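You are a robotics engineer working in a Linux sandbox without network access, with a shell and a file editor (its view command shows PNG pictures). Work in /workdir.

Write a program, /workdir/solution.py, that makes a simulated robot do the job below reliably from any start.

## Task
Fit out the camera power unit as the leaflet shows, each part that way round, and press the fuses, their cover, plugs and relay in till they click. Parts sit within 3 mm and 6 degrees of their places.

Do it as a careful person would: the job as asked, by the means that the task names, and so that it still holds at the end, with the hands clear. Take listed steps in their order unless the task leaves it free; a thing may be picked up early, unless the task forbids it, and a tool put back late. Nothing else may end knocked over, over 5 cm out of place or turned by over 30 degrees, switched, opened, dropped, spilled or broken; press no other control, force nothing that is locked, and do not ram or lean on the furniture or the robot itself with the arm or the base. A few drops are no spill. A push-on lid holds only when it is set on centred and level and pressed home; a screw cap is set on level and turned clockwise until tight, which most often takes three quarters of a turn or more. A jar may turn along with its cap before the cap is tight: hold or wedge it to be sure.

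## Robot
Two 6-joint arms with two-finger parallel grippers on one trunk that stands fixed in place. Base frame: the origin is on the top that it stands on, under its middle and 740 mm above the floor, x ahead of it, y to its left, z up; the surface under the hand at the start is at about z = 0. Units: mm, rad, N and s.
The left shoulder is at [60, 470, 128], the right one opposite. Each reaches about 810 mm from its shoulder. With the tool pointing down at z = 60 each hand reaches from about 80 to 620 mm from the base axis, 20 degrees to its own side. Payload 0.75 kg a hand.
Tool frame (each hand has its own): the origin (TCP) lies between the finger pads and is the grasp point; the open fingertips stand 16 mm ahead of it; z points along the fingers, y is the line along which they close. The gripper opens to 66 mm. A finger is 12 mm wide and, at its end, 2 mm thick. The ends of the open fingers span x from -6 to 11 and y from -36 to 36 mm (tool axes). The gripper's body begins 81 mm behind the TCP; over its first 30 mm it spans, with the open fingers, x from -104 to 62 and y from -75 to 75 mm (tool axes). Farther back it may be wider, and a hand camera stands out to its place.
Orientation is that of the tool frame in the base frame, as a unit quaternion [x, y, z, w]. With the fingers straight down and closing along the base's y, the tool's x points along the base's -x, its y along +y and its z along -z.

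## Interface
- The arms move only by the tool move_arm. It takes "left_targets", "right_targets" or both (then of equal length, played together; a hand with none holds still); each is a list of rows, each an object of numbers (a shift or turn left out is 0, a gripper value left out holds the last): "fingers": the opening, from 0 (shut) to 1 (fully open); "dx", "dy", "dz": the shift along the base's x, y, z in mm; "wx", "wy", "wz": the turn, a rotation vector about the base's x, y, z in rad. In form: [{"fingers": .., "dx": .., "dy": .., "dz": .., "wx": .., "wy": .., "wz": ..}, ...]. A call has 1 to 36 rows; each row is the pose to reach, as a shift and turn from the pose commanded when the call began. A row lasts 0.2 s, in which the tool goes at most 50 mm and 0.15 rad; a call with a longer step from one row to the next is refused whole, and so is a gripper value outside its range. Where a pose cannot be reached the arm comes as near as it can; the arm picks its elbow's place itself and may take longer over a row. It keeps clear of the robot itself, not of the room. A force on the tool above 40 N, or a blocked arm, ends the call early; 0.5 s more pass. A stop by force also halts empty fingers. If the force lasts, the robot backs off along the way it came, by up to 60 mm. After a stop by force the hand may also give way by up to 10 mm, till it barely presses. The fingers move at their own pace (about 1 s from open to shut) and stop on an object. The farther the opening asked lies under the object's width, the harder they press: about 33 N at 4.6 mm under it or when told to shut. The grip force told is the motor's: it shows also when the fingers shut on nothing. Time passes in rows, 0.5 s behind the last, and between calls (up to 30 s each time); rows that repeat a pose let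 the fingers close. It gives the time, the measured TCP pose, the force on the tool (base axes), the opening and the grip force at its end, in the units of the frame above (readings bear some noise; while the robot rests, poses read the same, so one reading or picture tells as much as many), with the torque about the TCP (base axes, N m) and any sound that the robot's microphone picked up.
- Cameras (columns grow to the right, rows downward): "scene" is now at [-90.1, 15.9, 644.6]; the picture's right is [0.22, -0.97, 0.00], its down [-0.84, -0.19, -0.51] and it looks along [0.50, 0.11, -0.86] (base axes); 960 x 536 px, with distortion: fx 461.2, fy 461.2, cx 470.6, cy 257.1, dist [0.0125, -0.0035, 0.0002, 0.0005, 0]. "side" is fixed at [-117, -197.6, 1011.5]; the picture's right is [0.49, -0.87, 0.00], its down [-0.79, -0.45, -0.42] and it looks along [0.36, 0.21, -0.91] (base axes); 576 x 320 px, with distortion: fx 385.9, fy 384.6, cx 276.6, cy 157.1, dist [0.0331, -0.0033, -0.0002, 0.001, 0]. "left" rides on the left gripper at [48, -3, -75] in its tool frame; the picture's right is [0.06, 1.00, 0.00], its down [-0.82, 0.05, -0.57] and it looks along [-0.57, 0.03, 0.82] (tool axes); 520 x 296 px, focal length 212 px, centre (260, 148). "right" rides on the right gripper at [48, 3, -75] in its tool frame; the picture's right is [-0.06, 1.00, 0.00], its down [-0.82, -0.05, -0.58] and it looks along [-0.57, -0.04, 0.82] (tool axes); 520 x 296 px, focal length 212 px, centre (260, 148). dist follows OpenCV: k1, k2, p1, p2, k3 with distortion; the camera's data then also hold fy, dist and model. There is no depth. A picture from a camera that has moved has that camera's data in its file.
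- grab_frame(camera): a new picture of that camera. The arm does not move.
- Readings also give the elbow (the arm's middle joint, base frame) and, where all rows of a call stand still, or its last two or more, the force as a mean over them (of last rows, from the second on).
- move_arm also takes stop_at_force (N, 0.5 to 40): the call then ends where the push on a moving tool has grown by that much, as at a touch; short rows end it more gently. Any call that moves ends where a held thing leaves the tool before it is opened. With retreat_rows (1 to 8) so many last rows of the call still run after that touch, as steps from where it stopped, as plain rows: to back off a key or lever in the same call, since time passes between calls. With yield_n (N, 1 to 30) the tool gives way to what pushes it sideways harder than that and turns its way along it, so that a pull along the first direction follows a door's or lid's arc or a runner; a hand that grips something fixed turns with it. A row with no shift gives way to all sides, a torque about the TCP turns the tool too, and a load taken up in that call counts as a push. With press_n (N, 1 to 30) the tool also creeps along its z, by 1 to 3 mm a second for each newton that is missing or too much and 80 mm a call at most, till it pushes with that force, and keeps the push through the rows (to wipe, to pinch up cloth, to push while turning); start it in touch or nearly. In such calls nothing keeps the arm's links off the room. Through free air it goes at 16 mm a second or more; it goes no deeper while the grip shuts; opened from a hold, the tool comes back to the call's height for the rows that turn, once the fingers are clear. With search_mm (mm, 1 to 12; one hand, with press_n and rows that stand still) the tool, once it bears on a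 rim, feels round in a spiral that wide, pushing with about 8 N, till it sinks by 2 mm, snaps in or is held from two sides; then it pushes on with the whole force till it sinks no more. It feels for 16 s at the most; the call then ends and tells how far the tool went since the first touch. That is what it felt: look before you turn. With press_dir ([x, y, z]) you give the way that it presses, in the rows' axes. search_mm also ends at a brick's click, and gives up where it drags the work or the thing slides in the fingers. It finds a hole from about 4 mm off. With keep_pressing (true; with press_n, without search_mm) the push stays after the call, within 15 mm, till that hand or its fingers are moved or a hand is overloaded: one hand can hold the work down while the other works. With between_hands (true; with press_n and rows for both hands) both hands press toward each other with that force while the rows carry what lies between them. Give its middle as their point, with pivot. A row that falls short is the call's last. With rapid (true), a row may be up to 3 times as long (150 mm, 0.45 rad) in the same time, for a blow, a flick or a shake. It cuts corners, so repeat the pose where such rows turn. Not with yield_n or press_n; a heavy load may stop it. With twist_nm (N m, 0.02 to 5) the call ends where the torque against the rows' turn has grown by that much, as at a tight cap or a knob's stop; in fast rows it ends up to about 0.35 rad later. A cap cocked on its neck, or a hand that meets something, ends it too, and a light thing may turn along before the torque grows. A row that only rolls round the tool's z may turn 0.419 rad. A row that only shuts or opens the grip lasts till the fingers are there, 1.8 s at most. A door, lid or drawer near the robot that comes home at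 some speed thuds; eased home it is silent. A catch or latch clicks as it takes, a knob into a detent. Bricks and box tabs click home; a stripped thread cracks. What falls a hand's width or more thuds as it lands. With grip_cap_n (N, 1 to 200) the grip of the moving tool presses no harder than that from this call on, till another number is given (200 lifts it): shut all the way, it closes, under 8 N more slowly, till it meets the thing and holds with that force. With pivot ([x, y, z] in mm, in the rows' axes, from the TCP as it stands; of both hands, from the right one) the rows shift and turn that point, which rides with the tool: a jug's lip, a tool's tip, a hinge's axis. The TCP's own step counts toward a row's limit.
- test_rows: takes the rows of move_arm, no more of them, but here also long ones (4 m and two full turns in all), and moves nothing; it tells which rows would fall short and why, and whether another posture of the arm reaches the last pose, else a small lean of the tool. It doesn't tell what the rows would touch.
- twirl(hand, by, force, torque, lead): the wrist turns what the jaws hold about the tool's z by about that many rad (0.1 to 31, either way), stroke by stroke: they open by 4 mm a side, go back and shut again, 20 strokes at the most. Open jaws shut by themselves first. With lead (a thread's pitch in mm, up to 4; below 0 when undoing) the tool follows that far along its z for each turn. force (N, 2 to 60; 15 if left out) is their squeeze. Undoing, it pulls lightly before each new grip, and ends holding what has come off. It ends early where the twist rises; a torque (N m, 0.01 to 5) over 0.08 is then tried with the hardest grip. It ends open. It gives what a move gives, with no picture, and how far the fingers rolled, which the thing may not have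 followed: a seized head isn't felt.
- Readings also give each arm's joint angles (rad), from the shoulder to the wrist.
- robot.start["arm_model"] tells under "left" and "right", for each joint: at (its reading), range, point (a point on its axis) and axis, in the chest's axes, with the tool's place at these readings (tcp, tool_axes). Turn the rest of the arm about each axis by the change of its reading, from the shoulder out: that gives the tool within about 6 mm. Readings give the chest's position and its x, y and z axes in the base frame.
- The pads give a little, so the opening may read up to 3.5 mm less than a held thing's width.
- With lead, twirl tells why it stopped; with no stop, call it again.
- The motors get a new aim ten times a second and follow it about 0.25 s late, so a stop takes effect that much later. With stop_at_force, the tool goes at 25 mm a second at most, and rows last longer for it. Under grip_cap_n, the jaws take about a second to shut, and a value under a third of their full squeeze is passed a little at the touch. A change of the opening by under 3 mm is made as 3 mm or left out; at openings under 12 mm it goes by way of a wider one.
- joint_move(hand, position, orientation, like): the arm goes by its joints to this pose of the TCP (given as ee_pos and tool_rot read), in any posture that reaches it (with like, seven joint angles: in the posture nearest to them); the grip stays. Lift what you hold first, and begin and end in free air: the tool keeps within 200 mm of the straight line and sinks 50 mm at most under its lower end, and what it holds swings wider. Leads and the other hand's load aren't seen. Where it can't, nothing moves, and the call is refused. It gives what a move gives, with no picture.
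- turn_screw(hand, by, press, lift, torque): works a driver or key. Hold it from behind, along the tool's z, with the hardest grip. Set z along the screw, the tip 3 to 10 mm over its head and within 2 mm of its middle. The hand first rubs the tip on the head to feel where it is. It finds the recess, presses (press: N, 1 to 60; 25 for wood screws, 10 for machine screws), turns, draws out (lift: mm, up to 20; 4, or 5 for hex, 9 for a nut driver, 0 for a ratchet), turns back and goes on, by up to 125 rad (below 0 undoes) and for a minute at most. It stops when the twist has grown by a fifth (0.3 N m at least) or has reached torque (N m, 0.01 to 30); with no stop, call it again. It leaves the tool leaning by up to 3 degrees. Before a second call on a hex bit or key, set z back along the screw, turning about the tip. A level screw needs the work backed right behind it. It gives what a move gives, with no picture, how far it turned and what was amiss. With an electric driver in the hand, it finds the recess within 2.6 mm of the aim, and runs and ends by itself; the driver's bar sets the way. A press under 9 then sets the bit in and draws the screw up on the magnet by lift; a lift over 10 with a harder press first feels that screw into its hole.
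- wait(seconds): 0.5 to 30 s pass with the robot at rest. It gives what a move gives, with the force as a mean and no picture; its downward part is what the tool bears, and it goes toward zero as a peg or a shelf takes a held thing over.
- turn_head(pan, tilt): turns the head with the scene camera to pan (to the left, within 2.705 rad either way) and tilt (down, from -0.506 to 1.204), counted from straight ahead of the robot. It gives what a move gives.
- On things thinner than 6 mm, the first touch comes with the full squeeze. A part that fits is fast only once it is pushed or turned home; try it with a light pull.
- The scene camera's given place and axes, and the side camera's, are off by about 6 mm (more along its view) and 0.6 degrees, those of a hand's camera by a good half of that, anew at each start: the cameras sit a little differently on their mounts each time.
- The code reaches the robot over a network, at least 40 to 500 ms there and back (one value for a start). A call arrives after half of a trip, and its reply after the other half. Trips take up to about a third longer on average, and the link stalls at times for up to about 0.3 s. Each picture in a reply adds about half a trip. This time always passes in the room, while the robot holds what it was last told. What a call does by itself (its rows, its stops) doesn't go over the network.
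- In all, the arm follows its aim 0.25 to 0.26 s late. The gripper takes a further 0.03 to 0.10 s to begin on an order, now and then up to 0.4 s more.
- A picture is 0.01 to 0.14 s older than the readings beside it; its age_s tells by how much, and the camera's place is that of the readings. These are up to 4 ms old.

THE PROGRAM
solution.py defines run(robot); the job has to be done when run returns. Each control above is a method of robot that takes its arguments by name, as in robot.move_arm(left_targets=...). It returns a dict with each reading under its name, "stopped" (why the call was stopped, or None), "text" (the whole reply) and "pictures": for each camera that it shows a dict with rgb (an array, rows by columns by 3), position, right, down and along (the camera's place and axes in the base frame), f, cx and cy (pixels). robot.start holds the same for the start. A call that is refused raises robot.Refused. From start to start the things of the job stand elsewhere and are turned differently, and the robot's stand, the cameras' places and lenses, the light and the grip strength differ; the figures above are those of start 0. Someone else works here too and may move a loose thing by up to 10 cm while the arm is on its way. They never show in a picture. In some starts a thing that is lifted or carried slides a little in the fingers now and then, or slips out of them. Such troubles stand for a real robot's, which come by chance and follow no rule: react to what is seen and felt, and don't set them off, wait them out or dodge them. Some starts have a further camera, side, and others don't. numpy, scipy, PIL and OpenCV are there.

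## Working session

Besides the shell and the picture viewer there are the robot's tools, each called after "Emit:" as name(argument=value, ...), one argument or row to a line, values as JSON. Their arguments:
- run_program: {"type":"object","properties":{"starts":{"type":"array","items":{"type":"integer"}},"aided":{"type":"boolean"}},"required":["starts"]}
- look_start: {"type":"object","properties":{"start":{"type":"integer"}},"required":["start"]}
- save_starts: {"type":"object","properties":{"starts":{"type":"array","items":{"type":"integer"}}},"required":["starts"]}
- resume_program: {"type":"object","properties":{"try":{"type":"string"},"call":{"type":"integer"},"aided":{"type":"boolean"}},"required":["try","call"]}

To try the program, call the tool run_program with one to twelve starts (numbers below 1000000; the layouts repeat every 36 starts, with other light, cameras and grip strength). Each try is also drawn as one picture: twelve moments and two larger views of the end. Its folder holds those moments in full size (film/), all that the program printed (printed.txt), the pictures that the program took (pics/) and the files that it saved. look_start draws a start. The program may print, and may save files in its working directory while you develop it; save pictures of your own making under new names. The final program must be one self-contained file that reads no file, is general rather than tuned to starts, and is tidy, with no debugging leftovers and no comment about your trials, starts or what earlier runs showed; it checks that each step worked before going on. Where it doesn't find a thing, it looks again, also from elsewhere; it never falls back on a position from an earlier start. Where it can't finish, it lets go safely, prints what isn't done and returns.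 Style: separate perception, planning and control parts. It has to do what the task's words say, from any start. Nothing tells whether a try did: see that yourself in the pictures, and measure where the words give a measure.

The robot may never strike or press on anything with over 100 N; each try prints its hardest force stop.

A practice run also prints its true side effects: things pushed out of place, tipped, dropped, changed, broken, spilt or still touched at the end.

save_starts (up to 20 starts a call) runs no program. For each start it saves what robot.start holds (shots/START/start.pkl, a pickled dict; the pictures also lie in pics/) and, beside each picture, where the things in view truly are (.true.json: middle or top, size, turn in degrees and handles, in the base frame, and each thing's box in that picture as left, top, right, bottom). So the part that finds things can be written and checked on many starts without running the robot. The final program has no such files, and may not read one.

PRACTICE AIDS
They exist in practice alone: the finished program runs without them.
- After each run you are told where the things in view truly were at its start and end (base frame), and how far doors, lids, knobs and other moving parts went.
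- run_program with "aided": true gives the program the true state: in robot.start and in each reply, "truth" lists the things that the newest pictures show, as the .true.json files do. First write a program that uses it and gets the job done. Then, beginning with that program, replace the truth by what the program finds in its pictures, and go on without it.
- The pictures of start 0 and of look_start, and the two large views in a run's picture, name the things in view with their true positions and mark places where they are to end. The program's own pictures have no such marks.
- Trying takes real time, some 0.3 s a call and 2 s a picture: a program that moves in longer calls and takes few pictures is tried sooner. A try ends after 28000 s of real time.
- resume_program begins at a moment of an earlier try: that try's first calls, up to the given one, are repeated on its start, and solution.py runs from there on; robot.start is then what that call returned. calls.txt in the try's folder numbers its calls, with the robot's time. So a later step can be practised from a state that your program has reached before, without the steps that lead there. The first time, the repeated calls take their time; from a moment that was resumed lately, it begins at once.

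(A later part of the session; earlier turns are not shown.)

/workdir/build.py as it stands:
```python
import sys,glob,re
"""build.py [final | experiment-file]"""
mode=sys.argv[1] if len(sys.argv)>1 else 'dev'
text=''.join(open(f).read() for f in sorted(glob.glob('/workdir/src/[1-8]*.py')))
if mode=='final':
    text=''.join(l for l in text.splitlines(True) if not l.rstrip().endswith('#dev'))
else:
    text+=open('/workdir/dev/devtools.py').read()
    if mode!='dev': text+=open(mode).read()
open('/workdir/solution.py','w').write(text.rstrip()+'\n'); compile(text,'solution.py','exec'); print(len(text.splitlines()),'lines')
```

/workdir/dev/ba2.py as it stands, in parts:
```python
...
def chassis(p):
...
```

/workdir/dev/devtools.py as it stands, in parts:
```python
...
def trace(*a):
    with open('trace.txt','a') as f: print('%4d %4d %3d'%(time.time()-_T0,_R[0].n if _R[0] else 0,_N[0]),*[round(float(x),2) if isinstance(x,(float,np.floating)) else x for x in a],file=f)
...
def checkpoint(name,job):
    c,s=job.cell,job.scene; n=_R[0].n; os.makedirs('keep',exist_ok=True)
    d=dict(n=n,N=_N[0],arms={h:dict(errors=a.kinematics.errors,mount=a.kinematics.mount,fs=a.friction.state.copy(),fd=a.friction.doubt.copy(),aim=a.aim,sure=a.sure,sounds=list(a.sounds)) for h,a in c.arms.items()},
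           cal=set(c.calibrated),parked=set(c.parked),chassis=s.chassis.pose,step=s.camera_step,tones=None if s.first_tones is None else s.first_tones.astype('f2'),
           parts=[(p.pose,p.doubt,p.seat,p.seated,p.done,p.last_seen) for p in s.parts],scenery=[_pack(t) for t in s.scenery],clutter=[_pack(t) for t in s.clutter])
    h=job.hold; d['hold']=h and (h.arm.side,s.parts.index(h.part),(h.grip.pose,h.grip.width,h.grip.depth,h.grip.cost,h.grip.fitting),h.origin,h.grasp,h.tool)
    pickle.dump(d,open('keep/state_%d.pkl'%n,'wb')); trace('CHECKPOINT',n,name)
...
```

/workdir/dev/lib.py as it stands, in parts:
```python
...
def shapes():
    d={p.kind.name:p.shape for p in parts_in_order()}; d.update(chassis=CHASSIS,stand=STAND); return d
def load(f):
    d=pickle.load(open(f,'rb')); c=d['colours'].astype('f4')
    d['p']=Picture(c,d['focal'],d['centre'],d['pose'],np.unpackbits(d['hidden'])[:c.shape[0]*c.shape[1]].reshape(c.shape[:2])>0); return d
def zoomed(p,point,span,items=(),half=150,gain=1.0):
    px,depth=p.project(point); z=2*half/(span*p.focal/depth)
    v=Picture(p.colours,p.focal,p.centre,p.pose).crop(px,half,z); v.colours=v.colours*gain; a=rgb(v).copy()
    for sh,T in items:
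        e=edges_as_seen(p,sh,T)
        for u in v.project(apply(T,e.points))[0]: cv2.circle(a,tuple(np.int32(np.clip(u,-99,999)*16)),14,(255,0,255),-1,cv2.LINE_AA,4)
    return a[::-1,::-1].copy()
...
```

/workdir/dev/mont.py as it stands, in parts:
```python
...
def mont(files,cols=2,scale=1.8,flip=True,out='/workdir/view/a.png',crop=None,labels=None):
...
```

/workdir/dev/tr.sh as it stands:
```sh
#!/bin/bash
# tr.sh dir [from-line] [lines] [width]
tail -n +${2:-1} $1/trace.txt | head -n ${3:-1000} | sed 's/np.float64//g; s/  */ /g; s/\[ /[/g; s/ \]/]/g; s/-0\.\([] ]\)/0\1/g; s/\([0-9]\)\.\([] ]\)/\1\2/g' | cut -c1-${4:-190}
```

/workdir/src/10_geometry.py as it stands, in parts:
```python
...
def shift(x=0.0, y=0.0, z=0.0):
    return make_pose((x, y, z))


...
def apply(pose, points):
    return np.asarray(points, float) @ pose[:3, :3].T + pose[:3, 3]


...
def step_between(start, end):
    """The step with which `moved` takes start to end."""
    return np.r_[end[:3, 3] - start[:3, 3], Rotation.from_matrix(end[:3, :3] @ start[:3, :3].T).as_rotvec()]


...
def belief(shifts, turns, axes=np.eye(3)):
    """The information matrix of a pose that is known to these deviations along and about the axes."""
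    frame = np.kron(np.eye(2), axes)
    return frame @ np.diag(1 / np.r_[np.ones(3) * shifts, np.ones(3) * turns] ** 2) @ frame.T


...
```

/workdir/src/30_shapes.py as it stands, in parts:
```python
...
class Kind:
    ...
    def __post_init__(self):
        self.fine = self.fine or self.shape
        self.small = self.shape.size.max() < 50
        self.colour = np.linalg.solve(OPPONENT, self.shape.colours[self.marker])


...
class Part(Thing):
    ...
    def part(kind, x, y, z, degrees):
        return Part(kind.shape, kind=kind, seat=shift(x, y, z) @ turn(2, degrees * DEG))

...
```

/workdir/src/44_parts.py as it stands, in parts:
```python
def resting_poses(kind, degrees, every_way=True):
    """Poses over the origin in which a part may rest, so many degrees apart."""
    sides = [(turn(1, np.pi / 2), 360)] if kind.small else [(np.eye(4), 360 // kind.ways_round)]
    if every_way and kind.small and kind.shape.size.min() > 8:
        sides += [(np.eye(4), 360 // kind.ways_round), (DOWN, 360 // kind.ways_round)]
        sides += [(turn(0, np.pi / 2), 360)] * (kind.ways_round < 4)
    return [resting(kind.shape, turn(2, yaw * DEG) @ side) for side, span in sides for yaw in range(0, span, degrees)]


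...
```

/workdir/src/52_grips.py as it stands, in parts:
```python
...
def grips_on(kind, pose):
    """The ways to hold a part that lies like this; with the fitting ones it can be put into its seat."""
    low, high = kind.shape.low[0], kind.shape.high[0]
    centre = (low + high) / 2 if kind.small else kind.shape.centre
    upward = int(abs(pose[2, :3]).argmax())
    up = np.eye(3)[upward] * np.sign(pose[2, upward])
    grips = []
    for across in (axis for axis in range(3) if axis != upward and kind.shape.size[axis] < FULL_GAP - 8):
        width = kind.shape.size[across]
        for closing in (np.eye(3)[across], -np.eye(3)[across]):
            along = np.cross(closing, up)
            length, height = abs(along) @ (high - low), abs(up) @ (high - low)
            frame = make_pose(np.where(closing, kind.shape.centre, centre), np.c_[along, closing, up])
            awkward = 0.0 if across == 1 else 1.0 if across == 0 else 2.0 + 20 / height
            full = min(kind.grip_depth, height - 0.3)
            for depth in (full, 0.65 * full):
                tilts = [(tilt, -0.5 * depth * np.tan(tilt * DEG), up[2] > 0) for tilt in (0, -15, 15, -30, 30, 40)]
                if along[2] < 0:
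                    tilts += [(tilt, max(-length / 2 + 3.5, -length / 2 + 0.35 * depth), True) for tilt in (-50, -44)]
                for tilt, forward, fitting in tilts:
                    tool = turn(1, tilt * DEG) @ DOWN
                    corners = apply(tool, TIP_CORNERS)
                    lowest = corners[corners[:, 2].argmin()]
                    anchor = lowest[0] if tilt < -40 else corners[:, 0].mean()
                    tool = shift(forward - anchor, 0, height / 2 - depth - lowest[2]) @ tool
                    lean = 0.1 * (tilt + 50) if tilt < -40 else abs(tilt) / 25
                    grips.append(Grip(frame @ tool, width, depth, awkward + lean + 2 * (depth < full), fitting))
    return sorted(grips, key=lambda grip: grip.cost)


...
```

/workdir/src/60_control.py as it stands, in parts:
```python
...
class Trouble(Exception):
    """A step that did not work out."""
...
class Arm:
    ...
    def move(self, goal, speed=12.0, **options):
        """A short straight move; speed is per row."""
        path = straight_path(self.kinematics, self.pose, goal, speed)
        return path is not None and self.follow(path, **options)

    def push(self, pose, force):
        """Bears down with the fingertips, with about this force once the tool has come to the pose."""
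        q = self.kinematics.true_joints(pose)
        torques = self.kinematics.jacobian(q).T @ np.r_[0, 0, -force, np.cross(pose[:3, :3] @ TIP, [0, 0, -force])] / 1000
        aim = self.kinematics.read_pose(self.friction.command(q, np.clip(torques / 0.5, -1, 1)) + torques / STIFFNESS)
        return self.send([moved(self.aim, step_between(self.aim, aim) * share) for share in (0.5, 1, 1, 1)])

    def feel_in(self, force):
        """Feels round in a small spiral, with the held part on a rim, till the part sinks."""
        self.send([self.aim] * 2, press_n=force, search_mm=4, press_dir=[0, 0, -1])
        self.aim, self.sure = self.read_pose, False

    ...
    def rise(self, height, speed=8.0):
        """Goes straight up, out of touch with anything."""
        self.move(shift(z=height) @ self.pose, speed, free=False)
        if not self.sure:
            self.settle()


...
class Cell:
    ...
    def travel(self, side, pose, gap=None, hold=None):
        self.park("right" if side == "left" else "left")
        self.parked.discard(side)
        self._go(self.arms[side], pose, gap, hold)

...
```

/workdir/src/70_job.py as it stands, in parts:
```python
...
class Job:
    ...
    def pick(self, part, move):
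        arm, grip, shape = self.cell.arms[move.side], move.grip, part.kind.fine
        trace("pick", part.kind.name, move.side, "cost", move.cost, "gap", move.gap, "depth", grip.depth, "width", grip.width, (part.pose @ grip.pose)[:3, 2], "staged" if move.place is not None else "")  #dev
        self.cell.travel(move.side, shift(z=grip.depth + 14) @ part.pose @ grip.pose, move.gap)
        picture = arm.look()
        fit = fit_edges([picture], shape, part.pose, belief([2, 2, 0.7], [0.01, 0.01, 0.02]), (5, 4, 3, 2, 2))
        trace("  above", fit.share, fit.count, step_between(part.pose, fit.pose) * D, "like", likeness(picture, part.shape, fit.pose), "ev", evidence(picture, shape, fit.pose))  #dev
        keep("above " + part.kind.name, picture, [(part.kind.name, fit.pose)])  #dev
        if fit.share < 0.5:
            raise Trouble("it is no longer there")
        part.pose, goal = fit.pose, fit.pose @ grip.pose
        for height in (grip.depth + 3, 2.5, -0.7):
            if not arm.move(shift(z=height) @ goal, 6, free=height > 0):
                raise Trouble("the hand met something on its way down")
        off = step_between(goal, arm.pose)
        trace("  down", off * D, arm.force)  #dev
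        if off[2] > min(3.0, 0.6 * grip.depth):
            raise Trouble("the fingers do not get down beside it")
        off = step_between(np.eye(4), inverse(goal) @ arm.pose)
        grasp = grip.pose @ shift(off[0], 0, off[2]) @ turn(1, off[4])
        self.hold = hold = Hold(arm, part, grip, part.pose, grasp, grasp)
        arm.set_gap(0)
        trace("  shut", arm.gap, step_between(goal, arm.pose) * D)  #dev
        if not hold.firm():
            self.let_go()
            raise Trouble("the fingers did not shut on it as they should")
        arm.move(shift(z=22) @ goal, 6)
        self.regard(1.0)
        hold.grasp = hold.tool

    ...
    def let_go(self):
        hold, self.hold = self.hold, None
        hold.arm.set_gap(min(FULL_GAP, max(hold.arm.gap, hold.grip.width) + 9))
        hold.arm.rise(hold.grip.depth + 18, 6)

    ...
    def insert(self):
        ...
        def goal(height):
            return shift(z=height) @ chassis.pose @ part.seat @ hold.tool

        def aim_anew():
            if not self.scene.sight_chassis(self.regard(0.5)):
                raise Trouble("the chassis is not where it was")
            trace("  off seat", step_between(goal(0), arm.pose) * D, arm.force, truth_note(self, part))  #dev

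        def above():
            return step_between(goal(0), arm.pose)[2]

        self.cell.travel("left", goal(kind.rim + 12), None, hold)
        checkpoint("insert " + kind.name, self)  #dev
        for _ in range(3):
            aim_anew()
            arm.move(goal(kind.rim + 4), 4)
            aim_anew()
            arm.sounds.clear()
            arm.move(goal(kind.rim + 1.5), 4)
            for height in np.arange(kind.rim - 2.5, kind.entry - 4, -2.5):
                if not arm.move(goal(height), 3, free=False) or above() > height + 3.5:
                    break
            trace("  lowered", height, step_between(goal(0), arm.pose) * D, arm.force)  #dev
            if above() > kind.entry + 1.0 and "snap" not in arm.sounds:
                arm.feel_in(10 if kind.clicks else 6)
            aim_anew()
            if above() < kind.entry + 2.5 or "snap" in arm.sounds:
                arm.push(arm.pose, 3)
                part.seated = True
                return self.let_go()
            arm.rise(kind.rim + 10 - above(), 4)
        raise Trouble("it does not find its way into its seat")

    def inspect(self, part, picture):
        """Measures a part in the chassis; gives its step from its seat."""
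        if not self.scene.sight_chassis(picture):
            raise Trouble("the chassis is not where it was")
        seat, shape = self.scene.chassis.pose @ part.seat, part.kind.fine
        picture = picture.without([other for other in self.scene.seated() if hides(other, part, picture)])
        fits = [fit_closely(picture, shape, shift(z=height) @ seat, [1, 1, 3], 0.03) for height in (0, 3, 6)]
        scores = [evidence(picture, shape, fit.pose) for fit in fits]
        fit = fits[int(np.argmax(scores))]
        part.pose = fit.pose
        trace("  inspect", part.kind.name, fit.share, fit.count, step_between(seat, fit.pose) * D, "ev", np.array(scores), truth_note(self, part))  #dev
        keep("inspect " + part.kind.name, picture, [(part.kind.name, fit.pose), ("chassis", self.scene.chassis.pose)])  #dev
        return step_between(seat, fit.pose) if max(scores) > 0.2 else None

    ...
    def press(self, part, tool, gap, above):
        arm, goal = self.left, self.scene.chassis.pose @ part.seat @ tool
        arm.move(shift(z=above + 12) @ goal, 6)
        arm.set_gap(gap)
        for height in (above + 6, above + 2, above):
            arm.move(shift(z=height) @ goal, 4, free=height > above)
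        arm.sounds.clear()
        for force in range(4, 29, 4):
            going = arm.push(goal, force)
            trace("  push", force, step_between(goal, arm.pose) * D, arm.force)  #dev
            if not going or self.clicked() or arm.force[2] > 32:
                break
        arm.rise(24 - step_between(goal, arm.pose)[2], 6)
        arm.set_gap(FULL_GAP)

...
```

```bash
cd /workdir; python3 - <<'E'
p='src/70_job.py'; s=open(p).read()
a=s.index('        def above():\n'); b=s.index('    def inspect(')
s=s[:a]+'''        def above():
            return step_between(goal(0), arm.pose)[2]

        def lower(start, aside=0.0):
            """Lowers the part from a height, so far to its side, till it stops; True if it is then caught."""
            side = shift(*(chassis.pose @ part.seat)[:3, 0] * aside)
            for height in (start, start - 1.5):
                arm.move(side @ goal(height), 4, free=height > kind.rim)
            for height in np.arange(start - 4, kind.entry - 3, -2.5):
                if not arm.move(side @ goal(height), 3, free=False) or above() > height + 3.5:
                    break
            trace("  lowered", aside, height, step_between(goal(0), arm.pose) * D, arm.force)  #dev
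            return caught()

        def caught():
            return above() < kind.entry + 0.35 * (kind.rim - kind.entry) or "snap" in arm.sounds

        self.cell.travel("left", goal(kind.rim + 12), None, hold)
        checkpoint("insert " + kind.name, self)  #dev
        for _ in range(3):
            aim_anew()
            arm.move(goal(kind.rim + 5), 4)
            aim_anew()
            arm.sounds.clear()
            if not lower(kind.rim + 3):
                if kind.thin:
                    any(lower(above() + 4, aside) for aside in (0, -1, 1, -2, 2))
                else:
                    arm.feel_in(10 if kind.clicks else 6)
            aim_anew()
            if caught():
                arm.push(arm.pose, 3)
                part.seated = True
                return self.let_go()
            arm.rise(kind.rim + 10 - above(), 4)
        raise Trouble("it does not find its way into its seat")

'''+s[b:]
s=s.replace("belief([2, 2, 0.7], [0.01, 0.01, 0.02])","belief(1.5, [0.01, 0.01, 0.02])")
s=s.replace("arm.force[2] > 32","arm.force[2] > 36")
open(p,'w').write(s)
p='src/30_shapes.py'; s=open(p).read()
s=s.replace("self.small = self.shape.size.max() < 50","self.small, self.thin = self.shape.size.max() < 50, self.shape.size.min() < 8")
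open(p,'w').write(s)
p='src/52_grips.py'; s=open(p).read()
s=s.replace("max(-length / 2 + 3.5, -length / 2 + 0.35 * depth)","max(4.3, 0.35 * depth) - length / 2")
open(p,'w').write(s)
E
grep -n "size.min() > 8" src/*.py; sed -i 's/if every_way and kind.small and kind.shape.size.min() > 8:/if every_way and kind.small and not kind.thin:/' src/44_parts.py; python3 build.py dev
```

```text
src/44_parts.py:6:    if every_way and kind.small and kind.shape.size.min() > 8:
2102 lines
```

Emit:
run_program(
  starts=[0,4,5,3],
  aided=true,
)

```text
start 0: the program ran to its end; ended at 1873 s after 853 calls; force stops 0; side effects: none; picture: runs/021_start0/film.png
truly, at the start (base frame, mm): supply module middle [58.0, 185.0, 17.0], turned -68.0 degrees; backup battery middle [425.0, 315.0, 26.0], turned 66.0 degrees; purple fuse middle [262.0, -303.0, 3.0], turned 141.0 degrees; pink fuse middle [158.0, -50.0, 3.0], turned -170.0 degrees; orange fuse middle [231.0, -50.0, 3.0], turned -62.0 degrees; red fuse middle [393.0, -111.0, 3.0], turned -25.0 degrees; output plug middle [449.0, 132.0, 6.0], turned 156.0 degrees; output plug middle [346.0, -159.0, 6.0], turned -103.0 degrees; output plug middle [451.0, 37.0, 6.0], turned -66.0 degrees; output plug middle [437.0, -194.0, 6.0], turned -71.0 degrees; blue relay middle [167.0, 27.0, 14.0], turned 30.0 degrees; fuse cover middle [216.0, 313.0, 14.0], turned -138.0 degrees; fuse stand middle [278.0, -145.0, 8.0], turned -90.0 degrees; power unit chassis middle [313.0, 100.0, 11.0], turned -90.0 degrees; leaflet middle [594.0, 185.0, 133.0], turned -85.0 degrees; sensor board middle [296.0, -376.0, 23.0], turned -90.0 degrees
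truly, at the end (base frame, mm): supply module middle [370.0, 159.0, 23.0], turned -90.0 degrees; backup battery middle [370.0, 39.0, 32.0], turned -90.0 degrees; purple fuse middle [298.0, 191.0, 22.0], turned 88.0 degrees; pink fuse middle [298.0, 157.0, 22.0], turned 93.0 degrees; orange fuse middle [298.0, 123.0, 22.0], turned 90.0 degrees; red fuse middle [298.0, 89.0, 22.0], turned 91.0 degrees; output plug middle [248.0, 157.0, 24.0], turned 90.0 degrees; output plug middle [248.0, 89.0, 24.0], turned 89.0 degrees; output plug middle [248.0, 123.0, 24.0], turned 90.0 degrees; output plug middle [248.0, 191.0, 24.0], turned 88.0 degrees; blue relay middle [284.0, 24.0, 31.0], turned -180.0 degrees; fuse cover middle [298.0, 140.0, 24.0], turned 90.0 degrees; power board middle [296.0, -464.0, 21.0], turned -90.0 degrees; diode ring middle [380.0, -464.0, 19.0], turned -90.0 degrees; sensor board middle [296.0, -376.0, 23.0], turned -90.0 degrees; ribbed parts board middle [338.0, -420.0, 8.0], turned -90.0 degrees
All parts are fitted.

start 4: the program ran to its end; ended at 1030 s after 402 calls; force stops 0; side effects: none; picture: runs/021_start4/film.png
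truly, at the start (base frame, mm): supply module middle [267.0, 350.0, 17.0], turned 27.0 degrees; backup battery middle [55.0, 124.0, 26.0], turned 117.0 degrees; purple fuse middle [339.0, -102.0, 3.0], turned -79.0 degrees; pink fuse middle [427.0, 155.0, 3.0], turned -83.0 degrees; orange fuse middle [397.0, 76.0, 3.0], turned 127.0 degrees; red fuse middle [134.0, -180.0, 3.0], turned 135.0 degrees; output plug middle [443.0, 36.0, 6.0], turned -140.0 degrees; output plug middle [352.0, -204.0, 6.0], turned 83.0 degrees; output plug middle [88.0, 34.0, 6.0], turned -93.0 degrees; output plug middle [143.0, -244.0, 6.0], turned 93.0 degrees; blue relay middle [459.0, -114.0, 14.0], turned -27.0 degrees; fuse cover middle [408.0, 355.0, 14.0], turned -133.0 degrees; fuse stand middle [228.0, -95.0, 8.0], turned -90.0 degrees; power unit chassis middle [263.0, 150.0, 11.0], turned -90.0 degrees; leaflet middle [577.0, 146.0, 133.0], turned -90.0 degrees; sealing ring middle [330.0, -326.0, 18.0], turned -90.0 degrees
truly, at the end (base frame, mm): supply module middle [319.0, 210.0, 23.0], turned -90.0 degrees; backup battery middle [318.0, 90.0, 32.0], turned -90.0 degrees; purple fuse middle [247.0, 241.0, 31.0], turned -90.0 degrees; pink fuse middle [427.0, 155.0, 3.0], turned -83.0 degrees; orange fuse middle [397.0, 76.0, 3.0], turned 127.0 degrees; red fuse middle [134.0, -180.0, 3.0], turned 135.0 degrees; output plug middle [443.0, 36.0, 6.0], turned -140.0 degrees; output plug middle [352.0, -204.0, 6.0], turned 83.0 degrees; output plug middle [88.0, 34.0, 6.0], turned -93.0 degrees; output plug middle [143.0, -244.0, 6.0], turned 93.0 degrees; blue relay middle [459.0, -114.0, 14.0], turned -27.0 degrees; fuse cover middle [408.0, 355.0, 14.0], turned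 -133.0 degrees; diode ring middle [330.0, -414.0, 19.0], turned -90.0 degrees; power board middle [246.0, -414.0, 21.0], turned -90.0 degrees; ribbed parts board middle [288.0, -370.0, 8.0], turned -90.0 degrees; sealing ring middle [330.0, -326.0, 18.0], turned -90.0 degrees
Not done: purple fuse, pink fuse, orange fuse, red fuse, fuse cover, plug, plug, plug, plug, relay

start 5: the program ran to its end; ended at 1274 s after 476 calls; force stops 0; side effects: none; picture: runs/021_start5/film.png
truly, at the start (base frame, mm): supply module middle [69.0, 294.0, 17.0], turned 138.0 degrees; backup battery middle [303.0, 410.0, 26.0], turned -122.0 degrees; purple fuse middle [298.0, 21.0, 9.0], turned -48.0 degrees; pink fuse middle [286.0, -111.0, 9.0], turned -175.0 degrees; orange fuse middle [101.0, 15.0, 3.0], turned 167.0 degrees; red fuse middle [450.0, -33.0, 3.0], turned -8.0 degrees; output plug middle [453.0, 380.0, 6.0], turned 34.0 degrees; output plug middle [159.0, 253.0, 6.0], turned 24.0 degrees; output plug middle [60.0, -78.0, 6.0], turned 65.0 degrees; output plug middle [425.0, 10.0, 6.0], turned 171.0 degrees; blue relay middle [470.0, 87.0, 14.0], turned 113.0 degrees; fuse cover middle [386.0, 535.0, 14.0], turned -89.0 degrees; diode ring middle [380.0, -364.0, 19.0], turned -90.0 degrees; power board middle [296.0, -364.0, 21.0], turned -90.0 degrees; ribbed parts board middle [338.0, -320.0, 8.0], turned -90.0 degrees; tail cap middle [403.0, -655.0, 39.0], turned -78.0 degrees
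truly, at the end (base frame, mm): supply module middle [368.0, 260.0, 23.0], turned -90.0 degrees; backup battery middle [368.0, 141.0, 32.0], turned -90.0 degrees; purple fuse middle [298.0, 282.0, 25.0], turned 164.0 degrees; pink fuse middle [286.0, -111.0, 9.0], turned -175.0 degrees; orange fuse middle [101.0, 15.0, 3.0], turned 167.0 degrees; red fuse middle [450.0, -33.0, 3.0], turned -8.0 degrees; output plug middle [453.0, 380.0, 6.0], turned 34.0 degrees; output plug middle [159.0, 253.0, 6.0], turned 24.0 degrees; output plug middle [60.0, -78.0, 6.0], turned 65.0 degrees; output plug middle [425.0, 10.0, 6.0], turned 171.0 degrees; blue relay middle [470.0, 87.0, 14.0], turned 113.0 degrees; fuse cover middle [386.0, 535.0, 14.0], turned -89.0 degrees; power board middle [296.0, -364.0, 21.0], turned -90.0 degrees; diode ring middle [380.0, -364.0, 19.0], turned -90.0 degrees; ribbed parts board middle [338.0, -320.0, 8.0], turned -90.0 degrees; sensor board middle [296.0, -276.0, 23.0], turned -90.0 degrees
Not done: purple fuse, pink fuse, orange fuse, red fuse, fuse cover, plug, plug, plug, plug, relay

start 3: the program ran to its end; ended at 1254 s after 512 calls; force stops 0; side effects: none; picture: runs/021_start3/film.png
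truly, at the start (base frame, mm): supply module middle [82.0, 257.0, 17.0], turned 82.0 degrees; backup battery middle [358.0, 322.0, 26.0], turned -169.0 degrees; purple fuse middle [172.0, -57.0, 3.0], turned 153.0 degrees; pink fuse middle [455.0, -65.0, 3.0], turned 19.0 degrees; orange fuse middle [381.0, -78.0, 3.0], turned 49.0 degrees; red fuse middle [183.0, -131.0, 3.0], turned 74.0 degrees; output plug middle [146.0, -182.0, 6.0], turned 43.0 degrees; output plug middle [473.0, -109.0, 6.0], turned -3.0 degrees; output plug middle [524.0, -217.0, 6.0], turned -114.0 degrees; output plug middle [485.0, 172.0, 6.0], turned 3.0 degrees; blue relay middle [382.0, -135.0, 14.0], turned 104.0 degrees; fuse cover middle [335.0, 417.0, 14.0], turned -11.0 degrees; fuse stand middle [278.0, -145.0, 8.0], turned -90.0 degrees; leaflet middle [617.0, 177.0, 133.0], turned -91.0 degrees; power unit chassis middle [313.0, 100.0, 11.0], turned -90.0 degrees; sealing ring middle [380.0, -376.0, 18.0], turned -90.0 degrees
truly, at the end (base frame, mm): supply module middle [368.0, 162.0, 23.0], turned -89.0 degrees; backup battery middle [368.0, 42.0, 32.0], turned -89.0 degrees; purple fuse middle [295.0, 192.0, 22.0], turned -90.0 degrees; pink fuse middle [296.0, 168.0, 25.0], turned 156.0 degrees; orange fuse middle [381.0, -78.0, 3.0], turned 49.0 degrees; red fuse middle [183.0, -131.0, 3.0], turned 74.0 degrees; output plug middle [146.0, -182.0, 6.0], turned 43.0 degrees; output plug middle [473.0, -109.0, 6.0], turned -3.0 degrees; output plug middle [524.0, -217.0, 6.0], turned -114.0 degrees; output plug middle [485.0, 172.0, 6.0], turned 3.0 degrees; blue relay middle [382.0, -135.0, 14.0], turned 104.0 degrees; fuse cover middle [335.0, 417.0, 14.0], turned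 -11.0 degrees; power board middle [296.0, -464.0, 21.0], turned -90.0 degrees; diode ring middle [380.0, -464.0, 19.0], turned -90.0 degrees; sensor board middle [296.0, -376.0, 23.0], turned -90.0 degrees; ribbed parts board middle [338.0, -420.0, 8.0], turned -90.0 degrees
Not done: pink fuse, orange fuse, red fuse, fuse cover, plug, plug, plug, plug, relay
```

```bash
cd /workdir; for s in 4 5 3; do echo == $s; dev/tr.sh runs/021_start$s 1 400 150 | sed -n '/CHECKPOINT.*insert p.* fuse/,$p' | grep -v 'chassis 0\|spotted\|chassis from' | head -$([ $s = 3 ] && echo 52 || echo 30); done
```

```text
== 4
 254 112 25 CHECKPOINT 112 insert purple fuse
 255 113 25 held 17.8 0.94 34 [0.1 -0.1 0 -0.1 0.4 0.2] ev 0.64
 255 113 26 off seat [0.3 -1.9 22.6 1.1 -0.3 -0.4] [0.7 -3.2 5.5] TRUE [0 -2 24.8] y-91 t2
 258 115 26 held 17.8 0.94 34 [0 -0.1 0 0 0.3 0.2] ev 0.62
 258 115 27 off seat [0.3 0.9 15 0.6 -0.3 -0.2] [3.7 -9.7 0.2] TRUE [0 1 16.8] y-91 t1
 268 121 27 lowered 0.0 1.5 [0.3 0.2 4.8 0.1 -0.1 0.1] [1.5 -1.8 12.3]
 269 122 27 held 17.8 0.92 33 [0.1 -0.1 0 -0.1 0.6 0.3] ev 0.62
 269 122 28 off seat [-0.3 0.4 4.2 0.6 0 -0.1] [1.5 -1.8 12.3] TRUE [0 0 5.9] y-90 t1
 277 127 28 inspect purple fuse 0.85 33 [-0.1 -0.7 8.4 1.8 -0.8 -1.2] ev [0.3 0.3 0.6] TRUE [0 0 8.9] y-90 t4
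 277 127 29 TROUBLE it is not in its seat
 277 127 29 CHECKPOINT 127 fit purple fuse
 299 135 30 located purple fuse left score 0.15 lead 0.05 tint 0.04 0.38 18 [233.8 249.1 -3.7] [-1 0 0] was [255.7 255.3 2.5]
 304 137 30 located purple fuse left score 0.1 lead 0.01 tint 0.04 0.29 24 [240.4 249.8 7] [-1 0 0.1] was [255.7 255.3 2.5]
 304 137 33 TROUBLE it is not where it seemed to be
 304 137 33 CHECKPOINT 137 fit purple fuse
 379 164 35 calibration 42 [1.5 2.4 1.9 1.1 1.8 0.7 1.1 1.9 1.3 0.7]
 379 164 35 calibrated right [-0.7 4.3 0 0 0 0]
 449 191 45 located purple fuse left score 0.08 lead 0.04 tint 0.06 0.27 14 [249 277.1 -14] [-1 0 0] was [250.4 284.8 2.6]
 457 194 45 located purple fuse left score 0.12 lead 0.01 tint 0.08 0.11 9 [241.1 283.9 0.4] [-1 0 0] was [250.4 284.8 2.6]
 457 194 48 TROUBLE it is not where it seemed to be
 459 195 48 CHECKPOINT 195 fit purple fuse
 495 208 51 located purple fuse left score 0.05 lead 0.02 tint 0.09 0.0 0 [244.5 358.6 15.3] [-1 0 0] was [246.6 340.6 2.6]
 500 210 51 located purple fuse left score 0.03 lead 0.0 tint 0.06 0.0 0 [252.4 355.4 28.7] [-1 0 0] was [246.6 340.6 2.6]
 500 210 54 TROUBLE it is not where it seemed to be
 502 211 54 CHECKPOINT 211 fit purple fuse
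 583 251 69 located purple fuse left score 0.08 lead 0.04 tint 0.08 0.35 23 [234.9 244.3 19.3] [-1 -0.2 -0.1] was [235 268.4 2.6]
 588 253 69 located purple fuse left score 0.13 lead 0.03 tint 0.05 0.35 31 [236.7 251.1 11.9] [-1 -0.2 -0.1] was [235 268.4 2.6]
 588 253 72 TROUBLE it is not where it seemed to be
 588 253 72 CHECKPOINT 253 fit purple fuse
 700 299 90 located purple fuse left score 0.06 lead 0.03 tint 0.1 0.0 0 [243.8 342.3 -7.8] [-1 0 0] was [232.7 358.8 2.5]
== 5
 458 182 42 CHECKPOINT 182 insert purple fuse
 459 183 42 held 17.8 0.89 33 [0.2 0 -0.1 0 0.2 -0.1] ev 0.53
 459 183 43 off seat [2 0.4 22.2 0.2 -0.6 0.4] [0.9 -2.7 5.7] TRUE [2 0 24.8] y-89 t2
 461 185 43 held 17.8 0.86 31 [0.4 0 0.1 0 1 0] ev 0.5
 462 185 44 off seat [-0.1 1 14.9 0.9 0 0] [2.9 -3.6 5.2] TRUE [0 1 17.8] y-90 t2
 471 191 44 lowered 0.0 1.5 [0.3 0 3.5 0 -0.2 0] [-3.4 0.6 10.2]
 472 192 44 held 17.8 0.77 27 [0.4 0 0.1 0 1 0] ev 0.51
 472 192 45 off seat [0 0.5 3.8 -0.1 -0.2 0] [-3.4 0.6 10.2] TRUE [0 0 6.9] y-90 t2
 481 197 45 inspect purple fuse 0.41 17 [-3.3 1.5 4.4 0.6 0.9 0.5] ev [0.1 0.1 0.2] TRUE [1 -9 2.9] y164 t90
 481 197 46 TROUBLE it is not in its seat
 481 197 46 CHECKPOINT 197 fit purple fuse
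 504 204 47 located purple fuse left score 0.1 lead 0.0 tint 0.05 0.26 11 [321.6 288.2 -31] [-1 0 0] was [315 292.4 2.5]
 510 206 47 located purple fuse left score 0.2 lead 0.06 tint 0.33 0.4 28 [299.9 293.6 14.3] [-1 0 -0.1] was [315 292.4 2.5]
 510 206 50 TROUBLE it is not where it seemed to be
 510 206 50 CHECKPOINT 206 fit purple fuse
 578 236 62 located purple fuse left score 0.09 lead 0.0 tint 0.04 0.27 14 [312.1 303.3 10.3] [-1 0 -0.1] was [315.4 312.1 2.6]
 584 238 62 located purple fuse left score 0.08 lead 0.01 tint 0.02 0.11 7 [302.8 305.4 11.2] [-1 0.1 0] was [315.4 312.1 2.6]
 584 238 65 TROUBLE it is not where it seemed to be
 585 239 65 CHECKPOINT 239 fit purple fuse
 690 283 83 located purple fuse left score 0.04 lead 0.0 tint 0.1 0.0 0 [310.5 371.4 7.9] [-1 0 0] was [311.5 362.7 2.5]
 696 285 83 located purple fuse left score 0.03 lead 0.01 tint 0.08 0.0 0 [319.3 374.6 25] [-1 0 0] was [311.5 362.7 2.5]
 696 285 86 TROUBLE it is not where it seemed to be
 698 286 86 CHECKPOINT 286 fit purple fuse
 808 334 108 TROUBLE it is nowhere to be seen
 808 334 108 CHECKPOINT 334 fit purple fuse
 910 381 130 TROUBLE it is nowhere to be seen
 910 381 130 CHECKPOINT 381 fit purple fuse
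1006 428 152 TROUBLE it is nowhere to be seen
1006 428 152 CHECKPOINT 428 fit purple fuse
1084 475 174 TROUBLE it is nowhere to be seen
== 3
 300 133 30 CHECKPOINT 133 insert purple fuse
 301 134 30 held 18.1 0.71 24 [0 -0.1 0.2 0 0.3 -0.2] ev 0.56
 301 134 31 off seat [-0.6 -0.1 21.7 0.2 0.1 0.2] [-9.4 15 0.1] TRUE [0.6 0.3 21.8] y-89 t1
 303 136 31 held 18.1 0.79 30 [-0.5 0 -0.1 0 -1.1 -0.2] ev 0.54
 303 136 32 off seat [-0.3 0.7 14.3 -1 0 0.1] [0 0.2 4.9] TRUE [0.6 1.3 13.8] y-89 t1
 311 142 32 lowered 0.0 1.5 [0 -0.3 6.1 0 -0.3 0.2] [-0.2 -1.6 9.3]
 319 147 32 lowered 0 1.09 [0.2 -0.4 5 -0.1 -0.3 0.1] [2.8 -6.9 11.1]
 329 152 32 lowered -1 -0.03 [-0.1 -1 4.2 -0.1 -0.4 0] [-3.6 3.4 10.4]
 329 153 32 held 18.1 0.72 26 [-0.3 -0.1 0 0 -0.6 -0.1] ev 0.47
 329 153 33 off seat [-0.2 -0.9 4.5 0.4 -0.3 0] [-3.6 3.4 10.4] TRUE [0.6 0.3 4.9] y-89 t3
 338 158 33 inspect purple fuse 0.97 38 [-0.2 0 5.4 2.2 0.3 0] ev [0.1 0.6 0.6] TRUE [0.6 0.3 4.9] y-90 t3
 346 164 34 push 4 [0.5 -1.6 3.8 -0.3 -0.5 -0.2] [3.5 -2.7 17.5]
 347 165 34 TEXT heard: snap
 347 165 34 push 8 [0.1 1 0.1 0.1 -0.3 -0.4] [2.8 -1.7 12]
 352 168 34 inspect purple fuse 0.91 39 [-0.3 0.1 0.5 -0.6 0 0.1] ev [0.6 0.6 0.6] TRUE [0.6 0.3 -0.1] y-90 t2
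 352 168 35 CHECKPOINT 168 fit pink fuse
 374 175 36 located pink fuse left score 0.61 lead 0.07 tint 0.77 0.92 60 [462.8 -54 2.5] [-1 0 0] was [462.6 -53.1 2.5]
 428 196 38 calibration 42 [1.1 1.2 1.3 1.2 1 1.2 1.1 0.8 0.9 2.9]
 428 196 38 calibrated right [-8.2 -11.1 0 0 0 0]
 440 200 38 located pink fuse right score 0.75 lead 0.13 tint 0.72 0.94 64 [462.6 -53 3.3] [-1 0 0] was [462.8 -54 2.5]
 442 200 40 pick pink fuse right cost 1.16 gap 33.0 depth 4.7 width 19.0 [0 0 -1] staged
 450 202 40 above 0.86 24 [-0.2 -0.4 0.5 0.1 0 0.3] like 0.5 ev 0.69
 452 205 41 down [0.2 0.7 2 0.3 -0.1 -0.3] [-3.4 -2.2 7.4]
 453 206 41 shut 18.1 [1.7 -1.5 1.9 -0.1 -0.3 -0.5]
 456 208 41 held 18.1 0.83 25 [0.1 -0.1 -0.3 0 0.1 -0.1] ev 0.61
 467 211 42 held 18.1 0.67 20 [-0.1 0.2 0.1 0 0.2 0.1] ev 0.41
 488 220 43 located pink fuse left score 0.56 lead 0.04 tint 0.8 0.95 56 [180.1 21.9 3.5] [-1 0 0] was [180 20 2.6]
 497 223 43 located pink fuse left score 0.61 lead 0.06 tint 0.79 0.92 73 [180 21.8 3.5] [-1 0 0] was [180 20 2.6]
 497 223 46 neighbour 0.83 271 [0.1 0.1 0.1 0 0 0.1]
 497 223 46 pick pink fuse left cost 1.16 gap 33.0 depth 4.7 width 19.0 [0.7 -0.4 -0.6] 
 501 225 46 above 0.97 38 [0.4 -0.6 -0.4 -0.2 0.1 0.1] like 0.75 ev 0.7
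 504 228 47 down [-0.2 -0.7 0.5 -0.1 -0.2 -0.1] [1.4 0.5 4.5]
 505 229 47 shut 18.1 [-0.3 -0.7 0.2 -0.2 -0.1 -0.2]
 507 231 47 held 18.1 0.97 35 [-0.2 0.1 0.5 0.1 0.2 -0.2] ev 0.67
 519 233 48 CHECKPOINT 233 insert pink fuse
 520 234 48 held 18.1 0.67 24 [-0.2 0 -0.1 0.1 -0.5 -0.2] ev 0.41
 520 234 49 off seat [0 0.7 19.8 0.2 0.2 0.8] [2.3 -1.4 7.2] TRUE [1 1.3 21.8] y92 t1
 522 236 49 held 18.1 0.59 22 [-0.1 0 0 0.1 0 -0.1] ev 0.43
 522 236 50 off seat [0 -0.7 16.4 -0.7 -0.1 0.2] [1.1 0.5 4.7] TRUE [1 -0.7 17.8] y91 t1
 529 242 50 lowered 0.0 1.5 [-0.2 -0.5 4.8 -0.3 -0.1 -0.2] [1.9 3.7 13.3]
 530 243 50 held 18.1 0.74 28 [-0.2 0 -0.2 0.1 -0.7 -0.1] ev 0.45
 530 243 51 off seat [0 -1 5 0.4 -0.2 -0.1] [1.9 3.7 13.3] TRUE [1 0.3 6.9] y91 t2
 533 245 51 held 18.1 0.79 30 [-0.4 0 -0.3 0 -1.4 -0.1] ev 0.45
 533 245 52 off seat [0.2 -2.6 21.1 1 -0.3 -0.1] [-1.7 0.3 -9.2] TRUE [1 -1.7 22.8] y91 t2
 535 247 52 held 18.1 0.74 28 [-0.2 0 -0.1 0.1 -0.5 -0.2] ev 0.4
 535 247 53 off seat [-1.8 -1.8 14.3 -1.2 0.2 0] [2 -3.1 6.4] TRUE [-1 -0.7 15.8] y91 t0
 544 253 53 lowered 0.0 1.5 [0.1 0.2 4.8 -0.3 -0.2 -0.2] [-0.5 3 8.1]
 544 254 53 held 18.1 0.76 28 [0 0 0.1 0.1 0.5 -0.2] ev 0.45
 544 254 54 off seat [-0.1 -0.2 4.3 -1.4 -0.2 0] [-0.5 3 8.1] TRUE [1 0.3 6.9] y91 t1
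 552 259 54 inspect pink fuse 0.44 19 [0.9 0.5 0.3 1.1 -0.3 -0.1] ev [0.1 0 0.1] TRUE [1 10.3 2.9] y156 t90
 552 259 55 TROUBLE it is not in its seat
 552 259 55 CHECKPOINT 259 fit pink fuse
```

```bash
cd /workdir/dev; python3 - <<'E'
from lib import *
S=shapes(); ims=[]; lab=[]
for run,ns in (('021_start4',(26,27,28,29)),('021_start5',(44,45,46)),('021_start3',(33,34,35,54,55))):
  for n in ns:
    f=glob.glob(f'../runs/{run}/keep/{n:03d}_*')[0]; d=load(f); k,T=d['items'][0]
    ims.append(zoomed(d['p'],apply(T,S[k].centre),50,[],120,1.5)); lab.append(run[-1]+' '+os.path.basename(f)[:-4])
mont(ims,4,1,False,labels=lab)
E
```

```text
(no output)
```

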